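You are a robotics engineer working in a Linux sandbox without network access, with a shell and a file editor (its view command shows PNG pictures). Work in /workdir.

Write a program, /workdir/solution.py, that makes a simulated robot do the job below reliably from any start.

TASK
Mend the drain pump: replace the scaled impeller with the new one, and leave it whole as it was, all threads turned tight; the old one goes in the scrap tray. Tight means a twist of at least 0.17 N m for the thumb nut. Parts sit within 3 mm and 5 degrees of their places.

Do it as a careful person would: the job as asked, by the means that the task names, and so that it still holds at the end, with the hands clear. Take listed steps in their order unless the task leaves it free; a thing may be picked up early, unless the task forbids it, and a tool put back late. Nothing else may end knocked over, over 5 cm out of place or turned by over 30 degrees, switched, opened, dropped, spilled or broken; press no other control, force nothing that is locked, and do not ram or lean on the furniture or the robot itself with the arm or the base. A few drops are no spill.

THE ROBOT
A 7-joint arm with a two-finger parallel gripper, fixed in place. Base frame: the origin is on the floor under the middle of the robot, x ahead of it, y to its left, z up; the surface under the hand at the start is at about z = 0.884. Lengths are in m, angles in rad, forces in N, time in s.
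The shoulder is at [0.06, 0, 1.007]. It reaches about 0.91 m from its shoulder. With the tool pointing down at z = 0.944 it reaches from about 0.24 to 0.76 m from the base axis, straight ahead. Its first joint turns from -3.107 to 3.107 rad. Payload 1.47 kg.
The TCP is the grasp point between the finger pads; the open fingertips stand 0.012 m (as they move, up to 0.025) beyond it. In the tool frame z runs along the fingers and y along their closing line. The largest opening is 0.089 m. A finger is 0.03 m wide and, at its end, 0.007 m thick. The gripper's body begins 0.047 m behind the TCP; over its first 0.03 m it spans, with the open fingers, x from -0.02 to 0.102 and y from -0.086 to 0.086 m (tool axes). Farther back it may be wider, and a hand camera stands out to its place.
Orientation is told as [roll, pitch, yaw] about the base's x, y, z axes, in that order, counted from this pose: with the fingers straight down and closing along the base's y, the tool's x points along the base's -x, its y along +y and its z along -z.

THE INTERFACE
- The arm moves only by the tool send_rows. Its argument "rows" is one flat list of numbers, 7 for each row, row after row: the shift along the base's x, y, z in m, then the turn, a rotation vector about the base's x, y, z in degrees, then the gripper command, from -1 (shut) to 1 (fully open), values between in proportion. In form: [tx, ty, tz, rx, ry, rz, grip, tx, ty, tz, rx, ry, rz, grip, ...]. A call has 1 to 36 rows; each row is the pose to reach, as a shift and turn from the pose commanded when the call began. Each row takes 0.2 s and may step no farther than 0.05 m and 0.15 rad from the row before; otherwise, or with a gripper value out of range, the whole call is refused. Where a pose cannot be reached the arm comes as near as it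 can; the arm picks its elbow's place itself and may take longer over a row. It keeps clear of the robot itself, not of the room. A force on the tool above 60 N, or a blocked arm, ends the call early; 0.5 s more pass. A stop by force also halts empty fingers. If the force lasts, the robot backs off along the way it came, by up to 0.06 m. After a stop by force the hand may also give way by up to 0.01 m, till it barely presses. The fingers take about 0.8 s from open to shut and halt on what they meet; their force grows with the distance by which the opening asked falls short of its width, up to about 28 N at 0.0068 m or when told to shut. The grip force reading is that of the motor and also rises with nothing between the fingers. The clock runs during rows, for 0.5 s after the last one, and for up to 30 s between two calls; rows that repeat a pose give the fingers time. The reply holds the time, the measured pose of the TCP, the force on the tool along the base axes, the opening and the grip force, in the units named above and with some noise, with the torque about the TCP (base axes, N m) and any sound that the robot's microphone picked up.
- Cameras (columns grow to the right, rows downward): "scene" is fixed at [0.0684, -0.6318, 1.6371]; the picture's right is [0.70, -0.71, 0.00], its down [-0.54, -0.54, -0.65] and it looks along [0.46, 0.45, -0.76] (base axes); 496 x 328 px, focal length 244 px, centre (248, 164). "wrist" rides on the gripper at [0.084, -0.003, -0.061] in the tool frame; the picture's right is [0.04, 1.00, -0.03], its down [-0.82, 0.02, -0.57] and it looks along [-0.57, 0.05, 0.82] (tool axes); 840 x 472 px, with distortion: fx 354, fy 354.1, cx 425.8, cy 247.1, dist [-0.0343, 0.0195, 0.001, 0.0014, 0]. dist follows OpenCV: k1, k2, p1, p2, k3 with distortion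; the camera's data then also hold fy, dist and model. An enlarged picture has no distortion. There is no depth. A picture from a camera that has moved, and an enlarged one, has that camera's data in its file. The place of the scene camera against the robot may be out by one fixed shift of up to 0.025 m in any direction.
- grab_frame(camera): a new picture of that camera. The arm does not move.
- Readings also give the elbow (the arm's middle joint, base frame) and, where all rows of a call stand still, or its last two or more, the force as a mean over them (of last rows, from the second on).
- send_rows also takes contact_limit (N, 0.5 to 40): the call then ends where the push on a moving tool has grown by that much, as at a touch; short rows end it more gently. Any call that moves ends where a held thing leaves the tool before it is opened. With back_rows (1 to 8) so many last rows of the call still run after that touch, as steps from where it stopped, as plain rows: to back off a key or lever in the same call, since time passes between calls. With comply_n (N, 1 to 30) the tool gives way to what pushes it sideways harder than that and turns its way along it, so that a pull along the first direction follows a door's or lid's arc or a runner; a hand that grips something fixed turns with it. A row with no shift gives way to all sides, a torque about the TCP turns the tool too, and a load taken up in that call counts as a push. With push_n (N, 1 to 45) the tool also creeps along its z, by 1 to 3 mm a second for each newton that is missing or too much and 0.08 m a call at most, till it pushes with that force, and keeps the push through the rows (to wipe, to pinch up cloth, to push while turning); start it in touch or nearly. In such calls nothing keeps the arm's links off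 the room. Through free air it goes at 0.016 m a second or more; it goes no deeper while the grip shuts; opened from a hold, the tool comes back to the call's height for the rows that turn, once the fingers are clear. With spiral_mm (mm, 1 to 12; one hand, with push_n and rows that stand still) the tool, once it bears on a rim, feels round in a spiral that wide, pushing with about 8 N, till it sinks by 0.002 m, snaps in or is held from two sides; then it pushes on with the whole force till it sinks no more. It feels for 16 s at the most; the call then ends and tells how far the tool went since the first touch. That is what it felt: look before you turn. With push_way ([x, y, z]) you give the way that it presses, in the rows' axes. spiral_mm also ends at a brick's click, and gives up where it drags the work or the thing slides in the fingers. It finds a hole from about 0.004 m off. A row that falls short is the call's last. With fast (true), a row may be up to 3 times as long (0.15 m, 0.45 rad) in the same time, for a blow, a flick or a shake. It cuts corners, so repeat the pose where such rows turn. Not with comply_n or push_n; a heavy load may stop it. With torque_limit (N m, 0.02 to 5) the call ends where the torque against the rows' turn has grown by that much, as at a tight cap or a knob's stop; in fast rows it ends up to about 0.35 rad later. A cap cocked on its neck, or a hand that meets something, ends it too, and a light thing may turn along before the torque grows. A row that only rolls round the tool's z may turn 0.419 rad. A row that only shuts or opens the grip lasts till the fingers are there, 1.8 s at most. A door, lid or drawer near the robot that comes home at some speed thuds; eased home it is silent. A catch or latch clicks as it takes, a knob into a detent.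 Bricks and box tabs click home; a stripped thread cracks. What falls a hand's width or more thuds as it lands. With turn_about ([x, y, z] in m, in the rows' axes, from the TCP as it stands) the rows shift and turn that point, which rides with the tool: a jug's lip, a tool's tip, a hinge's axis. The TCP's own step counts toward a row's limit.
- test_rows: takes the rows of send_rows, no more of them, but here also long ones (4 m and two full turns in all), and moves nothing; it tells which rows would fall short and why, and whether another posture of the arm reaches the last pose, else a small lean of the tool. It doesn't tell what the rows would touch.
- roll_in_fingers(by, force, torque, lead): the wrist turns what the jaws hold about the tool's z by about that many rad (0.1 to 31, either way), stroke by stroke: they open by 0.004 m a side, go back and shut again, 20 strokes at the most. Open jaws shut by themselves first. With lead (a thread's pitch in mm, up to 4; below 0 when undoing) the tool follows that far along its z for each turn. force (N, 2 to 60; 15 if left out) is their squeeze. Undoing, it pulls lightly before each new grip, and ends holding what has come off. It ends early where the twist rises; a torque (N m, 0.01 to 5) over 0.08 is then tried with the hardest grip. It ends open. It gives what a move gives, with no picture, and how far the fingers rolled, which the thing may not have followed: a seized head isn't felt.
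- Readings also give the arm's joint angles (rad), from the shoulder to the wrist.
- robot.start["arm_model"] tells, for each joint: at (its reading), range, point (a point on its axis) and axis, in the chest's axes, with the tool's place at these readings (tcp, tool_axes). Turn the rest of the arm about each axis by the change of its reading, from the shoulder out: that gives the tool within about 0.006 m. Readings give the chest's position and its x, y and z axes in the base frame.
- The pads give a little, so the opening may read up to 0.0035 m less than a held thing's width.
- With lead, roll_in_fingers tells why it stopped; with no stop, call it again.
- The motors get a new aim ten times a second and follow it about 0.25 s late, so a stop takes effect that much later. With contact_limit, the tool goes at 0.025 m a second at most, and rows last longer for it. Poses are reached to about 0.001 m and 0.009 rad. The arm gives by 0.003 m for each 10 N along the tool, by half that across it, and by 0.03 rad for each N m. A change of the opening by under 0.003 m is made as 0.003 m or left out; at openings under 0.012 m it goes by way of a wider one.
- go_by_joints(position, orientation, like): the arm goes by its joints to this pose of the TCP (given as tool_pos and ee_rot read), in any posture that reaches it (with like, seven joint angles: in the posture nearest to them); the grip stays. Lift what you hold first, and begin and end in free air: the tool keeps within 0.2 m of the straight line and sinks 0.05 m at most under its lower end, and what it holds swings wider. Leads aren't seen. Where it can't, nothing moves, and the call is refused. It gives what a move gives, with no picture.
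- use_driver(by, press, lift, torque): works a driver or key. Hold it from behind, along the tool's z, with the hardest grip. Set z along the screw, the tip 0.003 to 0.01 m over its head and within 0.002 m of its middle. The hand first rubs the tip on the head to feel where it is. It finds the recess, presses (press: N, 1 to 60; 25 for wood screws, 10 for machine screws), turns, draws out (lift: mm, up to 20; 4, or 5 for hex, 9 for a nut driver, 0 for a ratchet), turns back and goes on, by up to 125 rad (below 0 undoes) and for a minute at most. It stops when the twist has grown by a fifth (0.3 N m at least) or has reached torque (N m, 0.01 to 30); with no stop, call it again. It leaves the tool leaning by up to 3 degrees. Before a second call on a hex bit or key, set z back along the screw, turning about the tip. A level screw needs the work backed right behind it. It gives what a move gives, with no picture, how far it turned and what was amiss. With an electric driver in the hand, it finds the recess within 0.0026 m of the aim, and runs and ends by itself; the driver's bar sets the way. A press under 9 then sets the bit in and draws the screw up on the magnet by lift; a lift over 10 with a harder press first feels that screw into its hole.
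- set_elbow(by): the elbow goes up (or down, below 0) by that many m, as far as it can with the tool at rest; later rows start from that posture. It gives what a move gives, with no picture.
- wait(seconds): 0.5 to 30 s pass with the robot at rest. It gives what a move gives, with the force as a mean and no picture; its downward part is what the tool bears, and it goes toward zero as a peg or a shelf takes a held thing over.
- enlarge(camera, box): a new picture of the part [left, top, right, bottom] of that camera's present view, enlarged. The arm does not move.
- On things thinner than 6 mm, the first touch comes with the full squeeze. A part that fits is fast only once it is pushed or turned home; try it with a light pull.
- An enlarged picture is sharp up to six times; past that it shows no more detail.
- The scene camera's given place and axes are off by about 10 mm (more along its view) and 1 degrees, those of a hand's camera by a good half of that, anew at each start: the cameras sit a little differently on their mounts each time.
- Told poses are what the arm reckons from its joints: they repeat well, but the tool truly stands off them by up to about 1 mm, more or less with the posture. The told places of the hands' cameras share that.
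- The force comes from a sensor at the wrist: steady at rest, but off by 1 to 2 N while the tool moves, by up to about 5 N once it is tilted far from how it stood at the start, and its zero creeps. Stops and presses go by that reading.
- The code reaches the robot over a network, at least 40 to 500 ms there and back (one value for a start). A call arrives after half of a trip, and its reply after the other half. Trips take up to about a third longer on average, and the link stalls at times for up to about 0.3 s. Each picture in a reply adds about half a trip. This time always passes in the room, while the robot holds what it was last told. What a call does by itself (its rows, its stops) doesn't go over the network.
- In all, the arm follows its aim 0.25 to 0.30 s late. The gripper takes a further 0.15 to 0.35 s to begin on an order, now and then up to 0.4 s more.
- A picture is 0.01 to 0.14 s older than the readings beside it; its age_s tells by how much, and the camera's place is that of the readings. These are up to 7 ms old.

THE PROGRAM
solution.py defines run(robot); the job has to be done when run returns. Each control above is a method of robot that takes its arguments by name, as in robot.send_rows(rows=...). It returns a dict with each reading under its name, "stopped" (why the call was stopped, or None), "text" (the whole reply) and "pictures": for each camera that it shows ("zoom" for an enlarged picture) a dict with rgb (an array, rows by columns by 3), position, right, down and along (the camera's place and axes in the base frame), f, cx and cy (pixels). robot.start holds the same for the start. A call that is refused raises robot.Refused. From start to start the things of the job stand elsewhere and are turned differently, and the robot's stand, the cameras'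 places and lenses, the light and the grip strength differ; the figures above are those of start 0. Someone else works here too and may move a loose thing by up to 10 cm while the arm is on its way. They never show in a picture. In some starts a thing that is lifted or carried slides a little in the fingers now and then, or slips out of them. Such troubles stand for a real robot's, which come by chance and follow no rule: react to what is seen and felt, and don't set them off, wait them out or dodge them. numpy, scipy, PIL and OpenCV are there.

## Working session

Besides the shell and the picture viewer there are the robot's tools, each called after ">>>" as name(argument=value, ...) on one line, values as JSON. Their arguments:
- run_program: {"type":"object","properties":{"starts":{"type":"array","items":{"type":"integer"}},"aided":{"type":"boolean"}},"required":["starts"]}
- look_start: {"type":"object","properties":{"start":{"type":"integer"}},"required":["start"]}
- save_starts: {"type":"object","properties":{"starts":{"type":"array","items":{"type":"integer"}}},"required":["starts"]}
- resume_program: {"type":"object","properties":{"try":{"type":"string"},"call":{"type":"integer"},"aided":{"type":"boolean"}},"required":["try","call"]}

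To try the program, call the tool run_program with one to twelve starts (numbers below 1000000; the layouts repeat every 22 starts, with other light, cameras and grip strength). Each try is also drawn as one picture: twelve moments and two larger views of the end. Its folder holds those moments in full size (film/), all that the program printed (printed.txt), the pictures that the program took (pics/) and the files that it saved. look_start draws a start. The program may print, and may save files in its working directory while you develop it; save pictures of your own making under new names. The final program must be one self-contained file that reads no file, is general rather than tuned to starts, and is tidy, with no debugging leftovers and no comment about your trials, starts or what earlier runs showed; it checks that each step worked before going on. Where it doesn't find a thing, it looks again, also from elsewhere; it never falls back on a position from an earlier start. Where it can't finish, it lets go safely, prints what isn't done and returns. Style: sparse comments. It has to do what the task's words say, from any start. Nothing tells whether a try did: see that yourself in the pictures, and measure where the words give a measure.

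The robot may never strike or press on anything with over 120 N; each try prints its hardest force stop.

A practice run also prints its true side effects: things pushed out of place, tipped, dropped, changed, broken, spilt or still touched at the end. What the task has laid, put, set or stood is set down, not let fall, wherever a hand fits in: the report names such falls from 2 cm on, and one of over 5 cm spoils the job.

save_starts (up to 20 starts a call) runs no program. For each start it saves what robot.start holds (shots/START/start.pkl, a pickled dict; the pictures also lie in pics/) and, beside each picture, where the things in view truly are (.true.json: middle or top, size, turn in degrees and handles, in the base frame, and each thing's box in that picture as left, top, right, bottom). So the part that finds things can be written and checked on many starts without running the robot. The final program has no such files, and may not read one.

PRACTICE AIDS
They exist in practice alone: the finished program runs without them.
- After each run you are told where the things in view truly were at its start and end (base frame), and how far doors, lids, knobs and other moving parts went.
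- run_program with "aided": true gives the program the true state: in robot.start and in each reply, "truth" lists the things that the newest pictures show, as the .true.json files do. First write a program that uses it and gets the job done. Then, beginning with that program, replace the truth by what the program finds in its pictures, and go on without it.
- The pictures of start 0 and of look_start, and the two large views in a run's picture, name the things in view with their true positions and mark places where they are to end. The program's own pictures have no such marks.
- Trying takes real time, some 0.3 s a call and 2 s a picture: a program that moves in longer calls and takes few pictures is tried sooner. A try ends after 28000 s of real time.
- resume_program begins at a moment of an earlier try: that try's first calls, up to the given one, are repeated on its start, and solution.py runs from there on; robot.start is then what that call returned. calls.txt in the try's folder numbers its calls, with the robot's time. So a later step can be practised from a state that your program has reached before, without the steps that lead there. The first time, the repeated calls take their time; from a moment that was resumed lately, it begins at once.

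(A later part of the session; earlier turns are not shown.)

```bash
cd /workdir && cat src/e_handle.py src/f_job.py
```

```text
MARGIN = 0.012  # by which the fingers open wider than a part
STEEPEST = 1.15  # lean of the hand near the table, away from its camera
Grasp = namedtuple("Grasp", "offset yaw lean width")


def righting_lean(axis, yaw):
    """The lean that best stands up a part with this axis in the tool's frame, or None where no lean helps."""
    pitch = np.arctan2(axis[0], -axis[2]) % (2 * np.pi)
    if abs(axis[1]) < 0.3 and 0.4 < pitch < 3.6:
        return pitched(yaw, min(pitch, STEEPEST))
    lean = -lean_of(tool_axes(yaw) @ axis)
    return UPRIGHT if np.linalg.norm(lean) < 0.06 else lean if np.linalg.norm(lean) < 0.75 else None


class Handling:
    """Picks loose parts up and sets them down."""

    def __init__(self, bench):
        self.bench, self.arm = bench, bench.arm
        self.gripped = 0.0

    def holding(self):
        return abs(self.arm.opening - self.gripped) < 0.0045

    def require_hold(self):
        if not self.holding():
            raise Trouble(f"the {self.bench.held.name} has left the fingers")

    def close_on(self, part, tips, width):
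        """Sinks round a part from just over it and grips it."""
        arm = self.arm
        if arm.lower(tips, 3, 0.004):
            if arm.tip[2] > tips[2] + 0.0025:
                raise Trouble(f"the fingers do not get round the {part.name}")
            arm.go(dict(to=arm.aim + UP * (0.0004 + GIVE * arm.push)))
        self.gripped = width
        arm.grip(0, 2)
        if not self.holding():
            raise Trouble(f"the fingers have missed the {part.name}")

    def room_for(self, obstacles, floor, tips, yaw, lean, width):
        ground = grid(at_height(tips, floor), 0.2, 0.02)
        ground = ground[np.linalg.norm(ground - tips, axis=1) > 0.06]
        return clearance(np.concatenate([obstacles, ground]), tips, tool_axes(yaw, lean), width + MARGIN)

    def grasps(self, part):
        """The ways to take a loose part, with the tips' place counted from its foot."""
        arm, fit = self.arm, part.fit
        axis, tilt = fit.axes[:, 2], tilt_of(fit.axes[:, 2])
        yaws = [arm.yaw_for(roll, fit.foot) for roll in np.arange(-2.5, 2.6, 0.25)]
        if tilt < 0.6:
            offset = axis * part.grip[0]
            if part.keyed:
                yaws = [bearing(fit.axes[:, 0]) + side * 2 * np.pi / 3 for side in (-1, 1)]
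            leans = [lean_of(axis), lean_to_reach(fit.foot + offset + UP * 0.025),
                     pitched(bearing(fit.foot - self.bench.pump.foot), 0.35)]
            for yaw, lean in itertools.product(yaws, leans):
                axes = tool_axes(yaw, lean)
                if abs(axes[:, 1] @ axis) < 0.06:
                    yield Grasp(offset + UP * 0.7 * PAD * abs(axes[:, 0] @ axis), yaw, lean, part.grip[1])
            return
        if tilt < 2.9:
            yaws = [bearing(axis), bearing(axis) + np.pi]
        floor = part.points(fit)[:, 2].min() - fit.foot[2]
        for yaw, pitch in itertools.product(yaws, (0.0, -0.18, -0.36, 0.3)):
            across, _, along = tool_axes(yaw, pitched(yaw, pitch)).T
            offset = axis * part.side_grip[0] + 0.007 * across + 0.0045 * along
            if offset[2] - PAD * abs(across[2]) > floor + 0.001:
                yield Grasp(offset, yaw, pitched(yaw, pitch), part.side_grip[1])
        if abs(tilt - np.pi / 2) < 0.4:
            for yaw, pitch in itertools.product(bearing(axis) + np.array([-0.5, 0.5]) * np.pi, (0.0, 0.2)):
                yield Grasp(fit.axes @ part.shape.middle - 0.003 * UP, yaw, pitched(yaw, pitch),
                            2 * part.shape.middle[2])

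    def choose_grasp(self, part):
        fit, obstacles = part.fit, self.bench.obstacles(part)
        level = self.arm.yaw_for(0, fit.foot)

        def merit(grasp):
            tips, roll = fit.foot + grasp.offset, abs(wrap(grasp.yaw - level))
            room = self.room_for(obstacles, self.bench.board, tips, *grasp[1:])
            axis = tool_axes(grasp.yaw, grasp.lean).T @ fit.axes[:, 2]
            lean = righting_lean(axis, 0.0)
            left = 3.0 if lean is None else tilt_of(tool_axes(0.0, lean) @ axis) + 0.3 * np.linalg.norm(lean)
            beyond = apart(in_reach(tips + UP * 0.02, grasp.lean), tips)
            return (100 * min(room, 0.008) + 3 * min(room, 0.04) - 0.2 * left + 0.02 * roll
                    - 5 * (roll > 2.8) - 200 * beyond)

        grasp = max(self.grasps(part), key=merit)
        return grasp._replace(yaw=level + wrap(grasp.yaw - level))

    def pick(self, part):
        """Lifts a loose part, however it lies."""
        bench, arm = self.bench, self.arm
        if part.lost:
            bench.seek(part)
        offset, yaw, lean, width = self.choose_grasp(part)
        over = part.points(part.fit)[:, 2].max()
        bench.travel(at_height(part.fit.foot + offset, over + 0.022), yaw, lean, width + MARGIN)
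        if not bench.confirm(part):
            raise Trouble(f"the {part.name} is not where it was")
        tips = part.fit.foot + offset
        arm.go(dict(to=at_height(tips, over + 0.005), hold=1))
        part.lost = True
        self.close_on(part, tips, width)
        part.lost = False
        bench.note_held(part, part.fit)
        arm.go(dict(to=in_reach(tips + UP * 0.03, lean), step=0.008, hold=2))
        self.inspect()

    def inspect(self, radius=None):
        """Measures how the held part sits in the fingers. Gives the sight, with the part covered."""
        self.require_hold()
        bench, part = self.bench, self.bench.held
        fit, closing = bench.pose(part), self.arm.axes[:, 1]
        sight = bench.sight(fit.foot if radius else part.middle(fit), radius or min(part.shape.radius + 0.02, 0.066))
        across = unit(np.cross(closing, part.middle(fit) - sight.view.eye))
        shifts = np.array([a * across + b * closing for a in range(-10, 11) for b in range(-2, 3)]) / 1000
        starts = []
        for pitch in np.arange(-0.48, 0.5, 0.08):
            spin = turned(pitch * closing)
            starts.append(sight.search(part.shape, self.arm.tip + spin @ (fit.foot - self.arm.tip) + shifts,
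                                       spin @ fit.axes))
        found = refine([sight], part.shape, best(starts), np.eye(3), [closing] + [fit.axes[:, 2]] * part.keyed)
        bench.note_held(part, found if found.score > 0.25 else fit._replace(score=0.25))
        sight.cover(part.points(bench.pose(part)))
        return sight

    def landing(self, place, yaw, lean):
        """Where the tips are when the held part, or else a finger, touches down with the part over the place."""
        part, hold, axes = self.bench.held, self.bench.hold, tool_axes(yaw, lean)
        lowest = min((part.points(hold) @ axes.T)[:, 2].min(), -PAD * abs(axes[2, 0]))
        return place - at_height(axes @ part.middle(hold), lowest)

    def release(self):
        arm = self.arm
        arm.press(0)
        self.bench.note_released()
        arm.grip(self.gripped + MARGIN)
        arm.go(dict(to=in_reach(arm.aim + UP * 0.035, arm.pose[4:]), step=0.012, hold=1))

    def set_down(self, place, yaw, lean):
        bench, arm, part = self.bench, self.arm, self.bench.held
        tips = self.landing(place, yaw, lean)
        bench.travel(tips + UP * 0.014, yaw, lean)
        self.require_hold()
        touched = arm.lower(tips - UP * 0.018)
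        self.require_hold()
        if not touched or arm.tip[2] > tips[2] + 0.01:
            bench.room = np.minimum(bench.room, bench.plan.distance(place))
            raise Trouble(f"the {part.name} finds no footing")
        self.release()
        if tilt_of(part.fit.axes[:, 2]) < 0.5:
            part.fit = Fit(0.6, at_height(part.fit.foot, part.points(part.fit)[:, 2].min()),
                           turned(UP * bearing(part.fit.axes[:, 0])))
        if np.linalg.norm(lean) > 0.5:
            bench.travel(at_height(place, bench.safe_height()), yaw)
        bench.confirm(part, np.eye(3))

    def park(self):
        """Stands the held part on a free spot, or turns it over as far as the hand can."""
        bench, arm, part = self.bench, self.arm, self.bench.held
        axis, obstacles = bench.hold.axes[:, 2], bench.obstacles(part)
        lean = righting_lean(axis, 0.0)
        if lean is None:
            # Laid with its top to one side, it can be taken the right way round next time.
            rolls = [wrap(bearing(TOOL_DOWN @ axis) + np.pi / 2, np.pi)]
        elif np.linalg.norm(lean) > 0.3 or part.keyed:
            rolls = [1.05, -1.05]
        else:
            rolls = [2.5, -2.5, 1.5, -1.5]
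        choices = []
        for rank, spot in enumerate(bench.free_spots(part)):
            for roll in rolls:
                yaw = arm.yaw_for(roll, spot)
                pose = yaw, UPRIGHT if lean is None else righting_lean(axis, yaw)
                room = self.room_for(obstacles, bench.board, self.landing(spot, *pose), *pose, self.gripped)
                choices.append((min(room, 0.025) - 0.001 * rank - 0.0002 * abs(roll - arm.roll), spot, *pose))
        if not choices:
            raise Trouble(f"there is no room for the {part.name}")
        self.set_down(*max(choices, key=lambda choice: choice[0])[1:])

    def square(self):
        """Whether the held part stands straight in the fingers, near its proper place."""
        part, hold = self.bench.held, self.bench.hold
        return (hold.score > 0.25 and tilt_of(-hold.axes[:, 2]) < 0.065
                and np.linalg.norm(hold.foot - UP * part.grip[0]) < 0.004)

    def fetch(self, part):
        """Takes a loose part squarely, standing it up first if need be."""
        for _ in range(6):
            self.pick(part)
            if self.square():
                return
            self.park()
        raise Trouble(f"the {part.name} cannot be taken squarely")

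    def let_go(self):
        """Frees the hand after a mishap, and raises it."""
        bench, arm = self.bench, self.arm
        if bench.held and self.holding():
            self.park()
        elif bench.held:
            bench.note_released()
        elif arm.width < arm.opening - 0.004:
            arm.grip(arm.opening + 0.008)
        arm.go(dict(to=in_reach(at_height(arm.aim, max(arm.aim[2], bench.safe_height())), arm.pose[4:]), step=0.015))


NUT_GAP = 0.0315  # opening that clears a nut
TIGHT, TIGHT_ENOUGH = 0.28, 0.21  # N m


class Repair(Handling):
    """The steps of the job. Each can be begun anew after a mishap."""

    def steps(self):
        bench = self.bench
        return [
            ("find the new impeller", bench.seek, bench.new),
            *((f"take off the {part.name}", self.remove, part) for part in (*bench.nuts, bench.housing, bench.cap)),
            ("put the scaled impeller in the scrap tray", self.scrap, bench.old),
            *((f"fit the {part.name}", self.refit, part) for part in (bench.new, bench.cap, bench.housing)),
            *(("screw on the thumb nut", self.screw_on, nut) for nut in bench.nuts),
            ("turn the thumb nuts tight", self.tighten, bench.nuts),
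            ("put the pump back in its place", self.put_back, bench.home)]

    def attempt(self, step, thing):
        for tries_left in reversed(range(8)):
            try:
                self.let_go()
                self.bench.survey()
                return step(thing)
            except (Trouble, self.arm.robot.Refused) as trouble:
                if not tries_left:
                    raise
                print(f"Trying again: {trouble}")

    def over_shaft(self, width):
        """Looks at the pump from over its middle, with the fingers clear of the studs."""
        bench = self.bench
        bench.travel(at_height(bench.pump.foot, bench.height(122)), self.shaft_yaw(), width=width)
        bench.check_pump()

    def shaft_yaw(self):
        return self.arm.yaw_like(bearing(self.bench.pump.axes[:, 0]), 2 * np.pi / 3, 1.05, self.bench.pump.foot)

    def slide_pump(self, goal):
        """Slides the pump over the board by its outlet."""
        bench, arm = self.bench, self.arm
        self.over_shaft(0.04)
        pump, handle = bench.pump, np.array([-54, 0, 52]) * bench.mm
        tips, turn = pump.foot + pump.axes @ handle, bearing(pump.axes.T @ goal.axes[:, 0])
        yaw = arm.yaw_like(bearing(-pump.axes[:, 0]), 2 * np.pi, 0, tips)
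        bench.travel(at_height(tips, bench.height(85)), yaw)
        if arm.lower(tips, 4, 0.005) or arm.grip(0, 2) < 0.012:
            raise Trouble("the fingers have missed the outlet")
        way = [dict(to=pump.foot + share * (goal.foot - pump.foot) + turned(UP * share * turn) @ pump.axes @ handle
                    + UP * 0.0012, yaw=yaw + share * turn, step=0.004, turn=0.05) for share in np.linspace(0, 1, 7)]
        arm.go(*way, contact_limit=12)
        arm.go(dict(to=arm.tip, hold=2))
        arm.grip(0.04)
        shift = at_height(arm.tip - way[-1]["to"], 0)
        bench.pump = goal._replace(foot=goal.foot + shift)
        self.over_shaft(0.04)

    def draw_near(self):
        """Slides the pump toward the robot if the upright hand does not reach over all its nuts."""
        bench = self.bench
        far = max((bench.seat(nut) for nut in bench.nuts), key=lambda seat: apart(seat, SHOULDER))
        beyond = apart(far, SHOULDER) - reach(bench.height(124))
        if beyond < 0:
            return
        goal = bench.pump._replace(foot=bench.pump.foot - outward(far) * (beyond + 0.008))
        for part in bench.parts:
            if not part.seated and part is not bench.old and apart(part.fit.foot, goal.foot) < 0.115:
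                bench.room = np.minimum(bench.room, bench.plan.distance(goal.foot) - 0.11)
                self.pick(part)
                self.park()
        self.slide_pump(goal)

    def put_back(self, home):
        for _ in range(3):
            pump = self.bench.pump
            if apart(pump.foot, home.foot) < 0.012 and abs(bearing(pump.axes.T @ home.axes[:, 0])) < 0.15:
                return
            self.slide_pump(home)
        raise Trouble("the pump does not slide back")

    def draw_off(self, part, rise):
        """Lifts a gripped part a little; tells whether it came without the pump, and sinks again if not."""
        arm, start = self.arm, self.arm.aim
        arm.go(dict(to=start + UP * rise, step=0.001, hold=3))
        if not self.holding():
            raise Trouble(f"the fingers have slid off the {part.name}")
        if -arm.push < part.weight:
            return True
        arm.go(dict(to=start, step=0.002, hold=1))
        return False

    def pry_cap(self):
        """Levers up a cap that holds more than the motor weighs, with a finger resting on a stud."""
        bench, arm = self.bench, self.arm
        arm.grip(bench.cap.grip[1] + MARGIN)
        self.over_shaft(arm.width)
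        yaw, pivot = self.shaft_yaw() + 0.35, at_height(bench.pump.foot, bench.height(79))

        def leaning(angle, up=0.0):
            lean = pitched(yaw, angle)
            return dict(to=pivot + UP * up + 0.007 * tool_axes(yaw, lean)[:, 2], yaw=yaw, lean=lean, hold=2)

        arm.go(leaning(0.55, 0.035), leaning(0.55, 0.02))
        arm.go(dict(leaning(0.55), step=0.003), contact_limit=3)
        arm.grip(0, 2)
        for angle in np.arange(0.57, 1.0, 0.02):
            arm.go(leaning(angle))
            if "pop" in arm.reading["text"] or np.linalg.norm(arm.force) > 25:
                break
        arm.grip(bench.cap.grip[1] + MARGIN)
        arm.go(dict(to=arm.aim + UP * 0.03, step=0.01))

    def take_off(self, part):
        """Lifts the housing, the cap or the impeller off the motor."""
        bench, arm = self.bench, self.arm
        for _ in range(3):
            self.over_shaft(part.grip[1] + MARGIN)
            tips = bench.seat(part) + UP * part.grip[0]
            arm.go(dict(to=bench.seat(part) + 2 * part.shape.middle + UP * 0.008, yaw=self.shaft_yaw(), hold=2))
            arm.tare()
            self.close_on(part, tips, part.grip[1])
            if self.draw_off(part, 0.008):
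                return self.lift_clear(part, 0.008)
            if part is not bench.cap:
                break
            self.pry_cap()
        raise Trouble(f"the {part.name} does not come off")

    def lift_clear(self, part, risen):
        bench, arm = self.bench, self.arm
        bench.note_held(part, bench.pump._replace(foot=bench.seat(part) + UP * risen))
        arm.go(dict(to=arm.aim + UP * max(part.entry + 0.003 - risen, 0), step=0.004),
               dict(to=in_reach(arm.aim + UP * (part.entry + 0.015 - risen)), step=0.008, hold=2))
        bench.place_pump(self.inspect(0.066 if part.keyed else 0.045))

    def over_nut(self, nut, yaw):
        """Looks at the pump from over a nut. Gives the place of the tips for spinning it, just over the inlet."""
        bench = self.bench
        bench.travel(at_height(bench.seat(nut), bench.height(122)), yaw, width=NUT_GAP)
        bench.check_pump()
        return at_height(bench.seat(nut), bench.height(104) + 0.0016)

    def wrench(self, nut, way, enough, force=13):
        """Turns a nut in small steps, pressing the pump onto the board so that it stays. Gives the twists felt."""
        bench, arm = self.bench, self.arm
        yaw = arm.yaw_like(bearing(bench.seat(nut) - bench.pump.foot), np.pi, 0, bench.seat(nut)) - way * 0.45
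        tips = at_height(self.over_nut(nut, yaw), bench.height(101.5))
        arm.go(dict(to=tips + UP * 0.014, hold=2))
        arm.tare()
        self.close_on(nut, tips, nut.grip[1])
        arm.press(force)
        twists, turn, strained = [], 0.0, 0.0
        while turn < 0.88 and strained < 0.36 and not enough(twists):
            step = 0.05 if max(twists[-3:], default=1) > 0.15 else 0.12
            arm.go(dict(yaw=arm.yaw + way * step))
            twists.append(-way * arm.twist)
            turn, strained = turn + step, strained + step * (twists[-1] > 0.17)
        arm.press(0)
        arm.grip(NUT_GAP)
        return twists

    def spin(self, nut, tips, way, gently=False):
        """One long stroke on a free-running nut; tells whether it met no resistance."""
        arm = self.arm
        yaw = arm.yaw_for(way * ROLL_LIMIT, tips)
        arm.go(dict(width=NUT_GAP, hold=1), dict(to=tips), dict(yaw=yaw), fast=True)
        arm.tare()
        self.gripped = nut.grip[1]
        arm.grip(0)
        if not self.holding():
            raise Trouble("the fingers have missed the thumb nut")
        if gently:
            return arm.go(dict(to=tips + UP * way * 0.0004, yaw=yaw + way * 4.3, turn=0.12), torque_limit=0.1)
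        return arm.go(dict(to=tips + UP * way * 0.0005, yaw=yaw + way * 2 * ROLL_LIMIT), fast=True, torque_limit=0.13)

    def unscrew(self, nut):
        def loose(twists):
            return len(twists) >= 4 and max(twists[-4:]) < 0.1

        self.draw_near()
        if not any(loose(self.wrench(nut, 1, loose)) for _ in range(8)):
            raise Trouble("the thumb nut does not come loose")
        tips = at_height(self.bench.seat(nut), self.bench.height(104) + 0.0016)
        for stroke in range(14):
            if not self.spin(nut, tips, 1):
                self.arm.grip(NUT_GAP)
                tips = self.over_nut(nut, self.arm.yaw)
            elif stroke >= 3 and self.draw_off(nut, 0.003):
                return self.lift_clear(nut, 0.006)
        raise Trouble("the thumb nut does not come off")

    def take(self, part):
        if not part.seated:
            self.pick(part)
        elif part in self.bench.nuts:
            self.unscrew(part)
        else:
            self.take_off(part)

    def remove(self, part):
        self.take(part)
        self.park()
        if part.lost:
            self.bench.seek(part)

    def scrap(self, part):
        bench, arm = self.bench, self.arm
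        if bench.tray is None and not any(bench.place_tray(view) for view in bench.views()):
            raise Trouble("the scrap tray is not to be seen")
        self.take(part)
        middle = bench.tray.mean(0)
        yaw = max((arm.yaw_for(roll, middle) for roll in (-2.5, 2.5)),
                  key=lambda yaw: heading(yaw) @ (bench.pump.foot - middle))
        bench.travel(at_height(middle, bench.safe_height()), yaw)
        if not bench.place_tray(arm.look()):
            bench.tray = None
            raise Trouble("the scrap tray is not where it was")
        middle = at_height(bench.tray.mean(0), bench.board + 0.004)
        place = middle - 0.008 * outward(middle)
        self.set_down(place, yaw, lean_to_reach(place + UP * 0.04))
        bench.travel(at_height(middle, bench.safe_height()), yaw)
        bench.place_tray(arm.look())
        if part.lost:
            bench.seek(part)
        if apart(part.middle(part.fit), bench.tray.mean(0)) > 0.045:
            raise Trouble("the scaled impeller lies beside the tray")

    def line_up(self, goal):
        """Brings the foot of the held part to this point, and turns a keyed one like the motor."""
        bench, arm, part = self.bench, self.arm, self.bench.held
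        for gain in (1.0, 0.8, 0.6, 0.6):
            fit = bench.pose(part)
            turn = bearing(fit.axes.T @ bench.pump.axes[:, 0]) * part.keyed
            if gain < 1 and apart(goal, fit.foot) < 0.0004 and abs(turn) < 0.01:
                break
            arm.go(dict(to=arm.aim + gain * (goal - fit.foot), yaw=arm.yaw + gain * turn, step=0.006, hold=2))

    def insert(self, part, play):
        """Fetches a part and slips it over its pin, till it is within the play of its seat."""
        bench, arm = self.bench, self.arm
        self.fetch(part)
        seat = bench.seat(part)
        yaw = arm.yaw_for(-ROLL_LIMIT, seat) if part in bench.nuts else self.shaft_yaw()
        if part.keyed:
            turn = bearing(bench.pose(part).axes.T @ bench.pump.axes[:, 0])
            yaw = arm.yaw_like(arm.yaw + turn, 2 * np.pi, 0, seat)
        bench.travel(seat + UP * (part.entry + 0.012 + bench.hold.foot[2]), yaw)
        for nudge in ((0, 0), (0, 0), (1, 0), (-1, 0), (0, 1), (0, -1)):
            sight = self.inspect(0.066 if part.keyed else 0.042)
            if not self.square():
                raise Trouble(f"the {part.name} has shifted in the fingers")
            if not bench.place_pump(sight):
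                self.park()
                self.over_shaft(0.06)
                raise Trouble("the pump was not where it had been")
            seat = bench.seat(part)
            self.line_up(seat + UP * (part.entry + 0.002) + arm.axes[:, :2] @ nudge * 0.0011)
            arm.tare()
            home = arm.aim + UP * (seat - bench.pose(part).foot)[2]
            arm.lower(home - UP * 0.002, 4 if part.keyed else 2)
            self.require_hold()
            if bench.pose(part).foot[2] - seat[2] < play:
                return
            arm.go(dict(to=in_reach(home + UP * (part.entry + 0.008)), step=0.004, hold=2))
        raise Trouble(f"the {part.name} does not go on")

    def refit(self, part):
        bench, arm = self.bench, self.arm
        if part.seated:
            self.remove(part)
        self.insert(part, 0.0055)
        arm.press(part.push)
        arm.go(dict(hold=3))
        proud = bench.pose(part).foot[2] - bench.seat(part)[2]
        self.release()
        part.seated, part.lost = True, False
        sight = bench.sight(part.middle(bench.pose(part)), 0.055)
        if not bench.place_pump(sight) or proud > 0.0025:
            raise Trouble(f"the {part.name} is not home")
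        start = sight.search(part.shape, grid(bench.seat(part), 0.006, 0.001), bench.pump.axes)
        fit = refine([sight], part.shape, start, LEVEL)
        if fit.score < 0.24 or apart(fit.foot, bench.seat(part)) > 0.0016:
            raise Trouble(f"the {part.name} does not sit right")

    def screw_on(self, nut):
        bench, arm = self.bench, self.arm
        self.draw_near()
        free_strokes = 0
        if not nut.seated:
            self.insert(nut, 0.007)
            axis = at_height(bench.pose(nut).foot, max(arm.aim[2], bench.height(104) + 0.0012))
            offset = at_height(arm.tip - axis, 0)
            arm.go(*(dict(to=axis + turned(UP * turn) @ offset, yaw=arm.yaw + turn)
                     for turn in np.linspace(0, -2 * ROLL_LIMIT, 8)), fast=True, torque_limit=0.13)
            self.require_hold()
            bench.note_released()
            nut.seated, nut.lost, free_strokes = True, False, 3
            arm.grip(NUT_GAP)
        tips = self.over_nut(nut, arm.yaw)
        stops = 0
        for stroke in range(16):
            if not self.spin(nut, tips, -1, gently=stroke >= free_strokes):
                stops += 1
                if stops > 1 or arm.twist > 0.08:
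                    arm.grip(NUT_GAP)
                    return
        self.remove(nut)
        raise Trouble("the thumb nut does not take the thread")

    def tighten(self, nuts):
        """Goes round the nuts till none gives any more, since the plate settles as they are drawn down."""
        def tight(twists):
            return sum(twist > TIGHT for twist in twists) >= 2 or max(twists, default=0) > TIGHT + 0.05

        def strokes_needed(nut):
            peaks = []
            while len(peaks) < 24:
                twists = self.wrench(nut, -1, tight, 13 if max(peaks, default=0) < 0.17 else 18)
                peaks.append(max(twists))
                if tight(twists) or (len(peaks) >= 3 and min(peaks[-3:]) > TIGHT_ENOUGH):
                    return sum(peak < TIGHT_ENOUGH for peak in peaks)
            raise Trouble("a thumb nut does not get tight")

        for lap in range(5):
            if not sum(strokes_needed(nut) for nut in nuts) and lap:
                return self.over_shaft(0.06)
        raise Trouble("the thumb nuts do not stay tight")


def run(robot):
    repair, left = None, [("find the pump and replace its impeller",)]
    try:
        repair = Repair(Bench(Arm(robot)))
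        left = repair.steps()
        while left:
            repair.attempt(*left[0][1:])
            left.pop(0)
        print("The pump is mended.")
    except (Trouble, robot.Refused) as trouble:
        print(f"Giving up: {trouble}. Not done: {'; '.join(step[0] for step in left)}.")
    for _ in range(3 if repair else 0):
        try:
            repair.let_go()
            return repair.bench.withdraw()
        except (Trouble, robot.Refused) as trouble:
            print(f"The hand is not clear yet: {trouble}")
```

```bash
cd /workdir && cat src/dbg.py ev.sh lg.sh vt.py t_room.py t_w.py; ls runs; ls runs/*013* | head -30
```

```text
import pickle as _pk, time as _tm, sys as _sys, traceback as _tb
np.set_printoptions(precision=4, suppress=True, linewidth=200)
_log = open('log.txt', 'w', buffering=1)
def dbg(*a): print(*a, file=_log)
def _f(fit): return '%.2f [%.1f %.1f %.1f] y%.1f t%.1f' % (fit.score, *fit.foot * 1e3, np.degrees(bearing(fit.axes[:, 0])), np.degrees(tilt_of(fit.axes[:, 2])))
def _state(b):
    if b is None or not hasattr(b, 'home'): return None
    return dict(mm=b.mm, board=b.board, pump=tuple(b.pump), home=tuple(b.home), tray=b.tray, held=b.parts.index(b.held) if b.held else None, hold=b.hold and tuple(b.hold), parts=[(p.seated, p.lost, p.fit and tuple(p.fit)) for p in b.parts])
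class Spy:
    def __init__(s, r):
        s.r = r; s.start = r.start; s.Refused = r.Refused; s.n = 0; s.truth = r.start.get('truth'); s.arm = None; s.bench = None
    def __getattr__(s, name):
        def call(**kw):
            f = _sys._getframe(1); names = []
            while f and f.f_code.co_name not in ('run', 'attempt'):
                me = f.f_locals.get('self')
                if isinstance(me, Bench): s.bench = me
                if isinstance(me, Arm): s.arm = me
                if f.f_code.co_name not in ('go', '_send', 'look', 'look_at', 'sight', 'wrapped') and not f.f_code.co_name.startswith('<'): names.append(f.f_code.co_name)
                f = f.f_back
            try: r = getattr(s.r, name)(**kw)
            except s.Refused as e:
                dbg('REFUSED', name, e); raise
            s.n += 1; who = '<'.join(names[:2])
            if r.get('pictures'):
                s.truth = r.get('truth'); pic = list(r['pictures'].values())[0]
                small = dict(pic, rgb=cv2.imencode('.png', pic['rgb'])[1])
                _pk.dump(dict(pic=small, truth=s.truth, tag=who, tip=s.arm.tip, axes=s.arm.axes, corr=s.arm.correction, opening=s.arm.opening, reading={k: v for k, v in s.arm.reading.items() if k not in ('pictures', 'truth')}, info=_state(s.bench)), open('v%04d.pkl' % s.n, 'wb'))
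                dbg('#%d' % s.n, name, who)
            else:
                o = {k: v for k, v in kw.items() if k not in ('rows', 'like', 'position', 'orientation')}
                extra = [l[:110] for l in r['text'].split('\n') if not l.startswith(('t:', 'tool_pos', 'ee_rot', 'wrist_f', 'mean f', 'ft_t', 'opening', 'grip_f', 'joint', 'elbow', 'chest'))]
                dbg('#%d t%.0f' % (s.n, r['t']), who, '' if name == 'send_rows' else name, o or '', 'p %.1f %.1f %.1f' % tuple(np.array(r['tool_pos']) * 1e3 - [0, 0, 24.4]), 'r %.3f %.3f %.2f' % tuple(r['ee_rot']),
                    ('M' if 'mean force' in r else 'F') + ' %.1f %.1f %.1f' % tuple(r.get('mean force', r['wrist_force'])), 'Tz %.2f' % r['ft_torque'][2], 'o %.1f g%.0f' % (r['opening'] * 1e3, r['grip_force']), 'q %.1f %.2f' % (r['joint angles'][2], r['joint angles'][6]), *extra)
            return r
        return call
    def tr(s, *names):
        dbg('   TRUTH', *['%s %s y%d t%d;' % (t['name'], t['centre'], t['yaw'], t['tilt']) for t in s.truth or [] if t['name'] in names])
def _wrap(cls, name, after=None, before=None):
    plain = getattr(cls, name)
    def wrapped(self, *a, **k):
        if before: before(self, *a)
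        out = plain(self, *a, **k)
        if after: after(self, out, *a)
        return out
    setattr(cls, name, wrapped)
_wrap(Trouble, '__init__', lambda s, o, m: dbg('=TROUBLE', m))
_wrap(Bench, '__init__', lambda s, o, a: dbg('=BENCH', round(s.mm * 1e3, 4), round(s.board, 4), a.correction, _f(s.pump)))
_wrap(Bench, 'place_pump', lambda s, o, *a: dbg('=PUMP', o, _f(s.pump._replace(foot=s.pump.foot - s.home.foot, axes=s.home.axes.T @ s.pump.axes))))
_wrap(Bench, 'confirm', lambda s, o, p, *a: dbg('=CONFIRM', p.name[:9], o, _f(p.fit), 'floor %.1f' % ((p.fit.foot[2] - s.board) * 1e3)))
_wrap(Bench, 'glimpse', lambda s, o, p, *a: dbg('=GLIMPSE', p.name[:9], _f(o[1][0])))
_wrap(Bench, 'cross_check', lambda s, o, p, *a: dbg('=CROSS', p.name[:9], _f(o)))
_wrap(Bench, 'place_tray', lambda s, o, *a: o or dbg('=TRAY missed'))
_wrap(Handling, 'inspect', lambda s, o, *a: dbg('=HOLD', s.bench.held.name[:9], _f(s.bench.hold)))
_wrap(Handling, 'choose_grasp', lambda s, o, p: dbg('=GRASP', o.offset, 'roll %.2f' % (s.arm.yaw_for(0, p.fit.foot) - o.yaw), o.lean, round(float(o.width), 4)))
_wrap(Handling, 'release', None, lambda s: dbg('=RELEASE', s.bench.held.name[:9], 'from seat', ((s.bench.pose(s.bench.held).foot - s.bench.seat(s.bench.held)) * 1e3).round(1), 'push %.1f' % s.arm.push))
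_wrap(Repair, 'insert', lambda s, o, p, *a: dbg('=INSERTED', p.name[:9], ((s.bench.pose(p).foot - s.bench.seat(p)) * 1e3).round(1)))
_wrap(Repair, 'line_up', lambda s, o, g: dbg('=LINED', ((s.bench.pose(s.bench.held).foot - g) * 1e3).round(1)))
_wrap(Repair, 'wrench', lambda s, o, n, way, *a: dbg('=WRENCH', s.bench.nuts.index(n), way, *['%d' % round(t * 100) for t in o]))
_wrap(Repair, 'attempt', None, lambda s, step, thing: dbg('=STEP', step.__name__, getattr(thing, 'name', '')))
_run = run
def run(robot):
    try: _run(Spy(robot))
    except Exception: dbg('=CRASH', _tb.format_exc()); raise
#!/bin/bash
# ev.sh run [from to] [pattern]: event lines with call numbers
awk -v a=${2:-0} -v b=${3:-99999} '/^#/{n=substr($1,2)+0} /^=|^REF/&&n>=a&&n<=b{print n, substr($0,2)}' runs/$1/log.txt | grep -E "${4:-.}" | sed 's/  */ /g' | cut -c1-${W:-130}
#!/bin/bash
# lg.sh run from to [exclude]
awk -v a=$2 -v b=$3 '/^#/{n=substr($1,2)+0} n>=a&&n<=b' runs/$1/log.txt | grep -v "enlarge\|grab_fr\|${4:-zzzz}" | sed "s/<[a-z_]*//; s/ cycle / /; s/{'fast': True}/f/; s/'contact_limit': /cl/; s/'torque_limit': /tl/; s/'push_n': /push/; s/ r [-0-9.]* [-0-9.]* / y/; s/ q [-0-9.]* [-0-9.]*//; s/stopped in row \([0-9]*\): the \(force\|torque\|twist\).*/STOP\1/; s/  */ /g" | cut -c1-${W:-150}
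from core import *
from lib import *
import sys,time
def draw(v,sh,foot,axes,im=None,col=(255,0,255)):
    im=v.rgb[...,::-1].copy() if im is None else im
    e=foot+sh.outline(axes.T@(v.eye-foot),0.0012)@axes.T
    for p in v.pixels(e.mean(1)): cv2.circle(im,tuple(int(x) for x in np.round(p*16)),20,col,-1,cv2.LINE_AA,4)
    return im
def outline_mask(im,m):
    cv2.drawContours(im,cv2.findContours(m,cv2.RETR_LIST,cv2.CHAIN_APPROX_NONE)[0],-1,(255,255,0),1); return im
def fingers_(tip,axes,o):
    return [tip+np.array([(x,side*(o/2+y*(0.007+0.3*h)),-h-1.57*o*o) for x in (-.015,.015) for y in (0,1) for h in (0,0.06)])@axes.T for side in (-1,1)]
def bench_of(d):
    i=d['info'];b=Bench.__new__(Bench); b.mm=i['mm']; b.board=i['board']; b.motor,b.base,b.parts=model(b.mm); *b.nuts,b.housing,b.cap,b.old,b.new=b.parts
    b.pump=Fit(*i['pump']); b.home=Fit(*i['home']); b.tray=i['tray']; b.held=None if i['held'] is None else b.parts[i['held']]; b.hold=i['hold'] and Fit(*i['hold'])
    for p,(s,l,f) in zip(b.parts,i['parts']): p.seated,p.lost,p.fit=s,l,f and Fit(*f)
    a=b.arm=Arm.__new__(Arm); a.reading=d['reading']; a.correction=d['corr']; a.pose=a._felt(0.0)
    return b
def pic(run,n): return load('runs/%s/v%04d.pkl'%(run,n))
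def sight_of(d,p): return Sight(View(d['pic'],d['corr']),p,bench_of(d).arm.fingers)
from vt import *
ims=[]
for st in (17,6,14,10):
    d=[d for d in loadall(f'013_start{st}',lambda d:d['tag']=='survey') if d['info']['parts'][3][0]][-1];b=bench_of(d)
    v=View(d['pic'],d['corr']);b.plan=Plan(v,b.pump.foot,0.36,0.002);b.room=free_room(b.plan)
    im=b.plan.rgb[...,::-1].astype(np.uint8).copy();im[b.room==0]//=2;im[b.room==0,0]=255
    for p in b.free_spots(b.housing): cv2.circle(im,tuple(((p-b.plan.corner)[:2]/.002).astype(int).tolist()),30,(0,0,255),1)
    ims.append(im[::-1])
mont(ims,4,'view/a.png',1)
from vt import *
run=sys.argv[1];a=int(sys.argv[2]);z=int(sys.argv[3])
for d in loadall(run,lambda d:d['tag'].startswith('check_pump')):
    n=int(d['f'][-8:-4])
    if not a<=n<=z: continue
    b=bench_of(d);N=[t for t in d['truth'] if t['name']=='thumb nut']
    print(n,[min(N,key=lambda t:apart(t['centre'],b.seat(k)))['yaw'] for k in b.nuts],[t['yaw'] for t in d['truth'] if t['name']=='clamp plate'],end='; ')
003_start0
004_start0
005_start0
006_start0
006_start21
006_start6
006_start9
007_start0
007_start14
007_start20
007_start21
007_start6
007_start9
009_start0
009_start1
009_start10
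009_start14
009_start17
009_start20
009_start3
009_start9
010_start0
010_start1
010_start17
010_start3
011_start10
012_start10
013_start10
013_start14
013_start17
013_start6
runs/013_start10:
calls.txt
film
film.png
log.txt
pics
printed.txt
solution.py
v0002.pkl
v0004.pkl
v0006.pkl
v0008.pkl
v0010.pkl
v0012.pkl
v0017.pkl
v0020.pkl
v0022.pkl
v0023.pkl
v0025.pkl
v0028.pkl
v0030.pkl
v0072.pkl
v0079.pkl
v0082.pkl
v0084.pkl
v0122.pkl
v0129.pkl
v0133.pkl
v0135.pkl
v0173.pkl
```

```bash
cd /workdir && python t_room.py; ./ev.sh 013_start10 0 9999 "STEP|WRENCH|INSERTED|TROUBLE" | head -70
```

```text
17 STEP seek new impeller
25 STEP remove thumb nut
47 WRENCH 0 1 2 2 2 2
79 STEP remove thumb nut
102 WRENCH 1 1 2 2 1 1
129 STEP remove thumb nut
153 WRENCH 2 1 3 2 3 3
180 STEP remove housing with its clamp plate
198 STEP remove shaft cap
242 STEP scrap scaled impeller
264 STEP refit new impeller
281 INSERTED new impel [ 0.1 -0.5 -0.1]
290 STEP refit shaft cap
305 INSERTED shaft cap [0.4 0.1 1.2]
319 STEP refit housing with its clamp plate
337 INSERTED housing w [ 0.5 -0.1 0.3]
345 STEP screw_on thumb nut
362 INSERTED thumb nut [-0.2 -0. 3. ]
391 STEP screw_on thumb nut
407 INSERTED thumb nut [-0. -0.1 2.8]
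433 STEP screw_on thumb nut
450 INSERTED thumb nut [-0. -0.5 2.8]
476 STEP tighten 
500 WRENCH 0 -1 8 0 25 42
524 WRENCH 1 -1 2 3 3 -1 2 6 9 5
550 WRENCH 1 -1 10 11 15 13 17 13 9 11 2 12
579 WRENCH 1 -1 15 11 16 12 14 17 14 18 18 21 22 24 29 29
602 WRENCH 2 -1 -1 0 1 1 0 2 0 1
625 WRENCH 2 -1 0 1 1 1 2 6 7 12
652 WRENCH 2 -1 -7 14 17 16 17 20 20 21 26 28 28 32 33
670 WRENCH 0 -1 9 1 20 37
688 WRENCH 1 -1 33 42
705 WRENCH 2 -1 39
707 STEP put_back 
```

View /workdir/view/a.png

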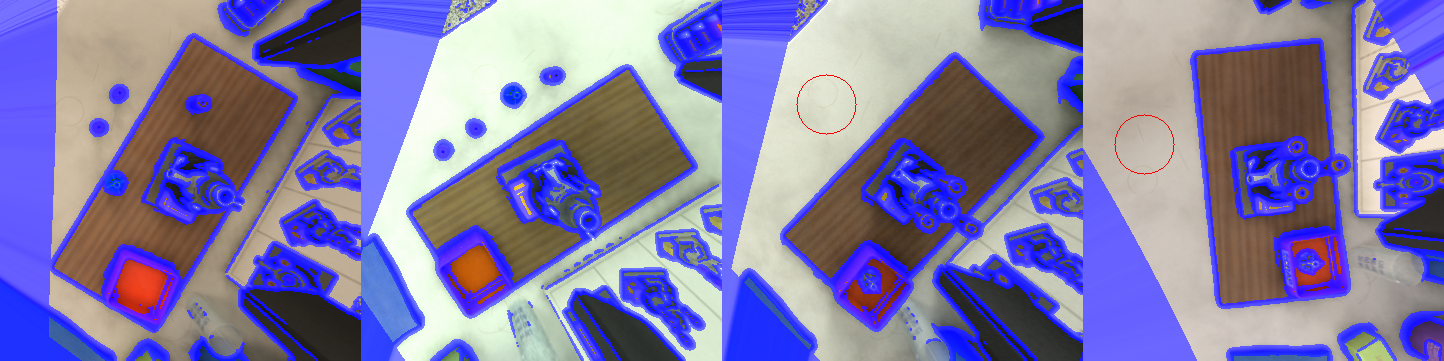

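```bash
cd /workdir && ./lg.sh 013_start10 362 392; ./lg.sh 013_start10 480 502; ./ev.sh 013_start14 0 9999 "WRENCH|TROUBLE" | cut -c1-90 | head -50
```

```text
#362 t683 lower p 653.5 60.8 1000.8 y-0.44 M 2.7 -0.1 1.6 Tz 0.02 o 24.0 g28
=INSERTED thumb nut [-0.2 -0. 3. ]
#363 t687 screw_on {'fast': True, tl0.13} p 653.5 60.4 1000.2 y0.65 F -0.4 -0.2 -0.6 Tz 0.00 o 24.0 g28
#364 t688 grip p 653.6 60.4 1000.3 y0.65 M -0.0 -0.0 -0.3 Tz 0.01 o 31.7 g0
#365 t690 travel f p 654.2 60.4 1016.5 y0.65 M -0.1 0.5 -0.1 Tz -0.01 o 31.7 g0
=PUMP True 0.49 [2.8 0.0 0.0] y0.8 t0.0
#367 t695 spin f p 654.0 60.8 998.5 y-0.43 F -0.1 0.2 -0.2 Tz 0.00 o 31.7 g0
#368 t697 grip p 654.0 60.6 998.5 y-0.44 M -0.1 0.1 -0.2 Tz 0.01 o 24.7 g28
#369 t700 spin {'fast': True, tl0.13} p 654.9 61.4 998.2 y0.64 F -0.2 0.2 0.1 Tz 0.00 o 24.7 g28
#370 t705 spin f p 653.7 60.6 999.0 y-0.44 F 0.0 0.2 0.5 Tz 0.00 o 31.7 g0
#371 t707 grip p 653.9 61.1 999.4 y-0.44 M 0.1 0.7 0.4 Tz 0.00 o 22.8 g28
#372 t710 spin {'fast': True, tl0.13} p 654.1 61.7 998.9 y0.64 F -2.7 0.1 0.2 Tz 0.02 o 22.8 g28
#373 t715 spin f p 654.2 61.0 1000.2 y-0.43 F 0.3 0.1 -0.2 Tz 0.00 o 31.2 g0
#374 t716 grip p 654.5 61.5 1000.2 y-0.45 M 0.8 1.1 -0.0 Tz 0.00 o 24.5 g28
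#375 t720 spin {'fast': True, tl0.13} p 654.6 61.4 999.3 y0.64 F 0.5 0.6 1.2 Tz 0.01 o 24.5 g28
#376 t724 spin f p 654.2 61.0 1000.0 y-0.44 F -0.3 0.6 0.1 Tz 0.00 o 31.7 g0
#377 t726 grip p 654.4 61.2 998.9 y-0.44 M -0.0 0.4 0.1 Tz 0.01 o 24.5 g28
#378 t734 spin {tl0.1} p 654.3 60.7 998.6 y1.54 F 0.9 0.5 -0.5 Tz 0.00 o 24.5 g28
#379 t738 spin f p 653.6 60.8 998.7 y-0.43 F -0.3 -0.4 0.0 Tz 0.00 o 31.2 g0
#380 t739 grip p 654.0 61.0 999.1 y-0.44 M 0.3 -0.3 0.1 Tz 0.02 o 24.5 g28
#381 t747 spin {tl0.1} p 654.0 60.9 998.6 y1.54 F -0.4 0.4 0.1 Tz -0.01 o 24.5 g28
#382 t752 spin f p 654.2 60.4 999.6 y-0.44 F 0.4 0.6 -0.3 Tz 0.00 o 31.2 g0
#383 t753 grip p 654.2 61.1 999.6 y-0.44 M 0.4 0.5 -0.1 Tz 0.01 o 24.0 g28
#384 t762 spin {tl0.1} p 655.2 61.4 998.9 y1.54 F 0.4 0.8 0.1 Tz 0.00 o 24.0 g28
#385 t766 spin f p 654.8 61.5 999.3 y-0.44 F 0.1 0.6 -0.3 Tz 0.00 o 30.7 g0
#386 t767 grip p 654.9 60.9 999.4 y-0.44 M -0.1 0.5 -0.1 Tz 0.01 o 24.5 g28
#387 t772 spin {tl0.1} p 654.1 60.1 999.5 y-1.81 F 0.2 -0.4 -0.2 Tz 0.01 o 24.5 g28 STOP13
#388 t774 spin f p 654.7 61.3 999.9 y-0.43 F -0.4 0.7 0.4 Tz 0.01 o 31.2 g0
#389 t775 grip p 654.7 60.1 999.7 y-0.44 M -0.3 -0.7 0.4 Tz 0.00 o 24.7 g28
#390 t776 spin {tl0.1} p 654.9 61.7 999.9 y-0.48 F 0.6 0.7 0.0 Tz -0.06 o 24.7 g28 STOP2
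#391 t778 grip p 654.1 60.5 999.5 y-0.47 M 0.5 0.9 0.1 Tz 0.00 o 31.7 g0
=STEP screw_on thumb nut
#392 t779 let_go p 654.5 60.2 1017.4 y-0.47 F -0.2 0.1 0.1 Tz 0.00 o 31.7 g0
#481 t1024 travel f p 654.8 62.8 1016.2 y-2.50 M -0.4 0.5 -0.1 Tz 0.01 o 31.7 g0
=PUMP True 0.46 [3.9 1.5 0.0] y1.7 t0.0
#483 t1026 wrench p 655.0 62.7 1008.6 y-2.50 M -0.5 0.5 -0.1 Tz 0.00 o 31.7 g0
#484 t1028 lower {cl3} p 655.3 62.9 995.4 y-2.50 F -0.1 0.1 0.1 Tz 0.00 o 31.7 g0
#485 t1030 grip p 655.4 62.9 995.7 y-2.50 M 0.0 0.2 0.1 Tz 0.05 o 24.5 g28
#486 t1031 press p 655.4 62.9 995.7 y-2.50 M -0.7 0.0 2.9 Tz 0.01 o 24.5 g28
#487 t1033 press p 655.4 62.9 995.7 y-2.50 M -1.4 -0.1 5.6 Tz -0.04 o 24.5 g28
#488 t1034 press p 655.4 62.9 995.7 y-2.50 M -2.2 -0.2 8.2 Tz -0.02 o 24.5 g28
#489 t1035 press p 655.4 62.9 995.7 y-2.50 M -3.1 -0.4 10.5 Tz -0.03 o 24.5 g28
#490 t1037 press p 655.4 62.9 995.6 y-2.50 M -3.2 -0.4 10.6 Tz -0.04 o 24.5 g28
#491 t1038 wrench p 655.7 63.2 995.3 y-2.56 F -2.6 0.6 9.8 Tz 0.08 o 24.5 g28
#492 t1039 wrench p 656.2 63.3 994.7 y-2.67 F -1.3 1.6 9.5 Tz 0.00 o 23.5 g28
#493 t1040 wrench p 655.9 63.0 993.9 y-2.79 F -0.4 -0.5 8.2 Tz 0.25 o 22.8 g28
#494 t1041 wrench p 656.1 62.9 993.8 y-2.83 F -0.5 -0.5 8.3 Tz 0.42 o 23.3 g28
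#495 t1042 press p 656.1 62.8 993.8 y-2.83 M 0.2 -0.2 4.8 Tz 0.31 o 23.3 g28
#496 t1044 press p 656.1 62.8 993.7 y-2.84 M 0.8 -0.1 3.6 Tz 0.22 o 23.3 g28
#497 t1045 press p 656.1 62.8 993.7 y-2.84 M 1.6 -0.1 2.7 Tz 0.25 o 23.3 g28
#498 t1046 press p 656.1 62.7 993.7 y-2.84 M 2.6 -0.2 1.8 Tz 0.15 o 23.3 g28
#499 t1048 press p 655.8 62.6 993.7 y-2.84 M 2.9 -0.3 0.8 Tz 0.14 o 23.3 g28
#500 t1049 grip p 655.5 62.8 993.4 y-2.85 M 1.0 0.1 0.2 Tz 0.01 o 31.2 g0
=WRENCH 0 -1 8 0 25 42
#501 t1051 travel f p 594.6 84.4 1015.7 y2.73 M -0.1 0.3 -0.2 Tz 0.00 o 31.2 g0
=PUMP True 0.45 [2.9 1.1 0.0] y0.8 t0.0
48 WRENCH 0 1 -2 1 0 0
104 WRENCH 1 1 2 1 2 2
162 WRENCH 2 1 1 1 1 1
484 WRENCH 0 -1 6 2 0 19 20 16 13 16 15 17 14 8 8 4
511 WRENCH 0 -1 5 -1 6 22 18 11 9 17 10 10 6 0
537 WRENCH 0 -1 6 8 20 7 5 4 4 -8 -9 24
566 WRENCH 0 -1 18 23 11 24 6 14 16 5 15 15 7 0 10 25
589 WRENCH 1 -1 0 2 0 0 -2 -4 1 1
613 WRENCH 1 -1 0 -3 -5 -3 -5 -3 3 2
637 WRENCH 1 -1 0 3 -4 -5 6 -5 -4 -4
661 WRENCH 1 -1 0 1 -4 4 -4 4 0 -2
684 WRENCH 1 -1 0 0 -1 3 0 0 1 1
708 WRENCH 1 -1 1 2 0 0 0 1 1 1
732 WRENCH 1 -1 1 1 2 3 -1 2 3 2
756 WRENCH 1 -1 2 2 1 0 1 3 2 1
780 WRENCH 1 -1 2 2 2 3 -1 2 3 2
803 WRENCH 1 -1 1 1 2 2 1 2 2 4
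826 WRENCH 1 -1 3 2 2 2 3 3 2 2
848 WRENCH 1 -1 0 3 2 3 1 3 3 0
871 WRENCH 1 -1 2 5 7 4 4 7 5 9
898 WRENCH 1 -1 6 12 17 17 15 17 16 17 19 21 38
921 WRENCH 2 -1 1 2 2 1 2 1 2 0
945 WRENCH 2 -1 -1 0 1 1 0 1 1 1
969 WRENCH 2 -1 1 2 2 2 2 1 2 1
993 WRENCH 2 -1 1 2 2 1 2 1 2 1
1017 WRENCH 2 -1 2 2 2 1 2 1 1 1
1041 WRENCH 2 -1 2 3 2 2 0 1 3 2
1065 WRENCH 2 -1 0 1 0 1 2 1 2 1
1089 WRENCH 2 -1 1 2 -1 2 1 0 2 1
1113 WRENCH 2 -1 0 -1 1 2 1 1 1 1
1137 WRENCH 2 -1 1 0 0 0 0 0 1 1
1160 WRENCH 2 -1 -1 0 0 0 1 0 0 0
1183 WRENCH 2 -1 1 -1 0 0 1 -1 2 2
1206 WRENCH 2 -1 1 2 2 2 -1 1 5 10
1226 WRENCH 2 -1 -7 10 15 33 31
1245 WRENCH 0 -1 4 -5 28 37
1270 WRENCH 1 -1 25 23 23 18 15 14 10 1 5 37
1289 WRENCH 2 -1 6 -7 11 39
```

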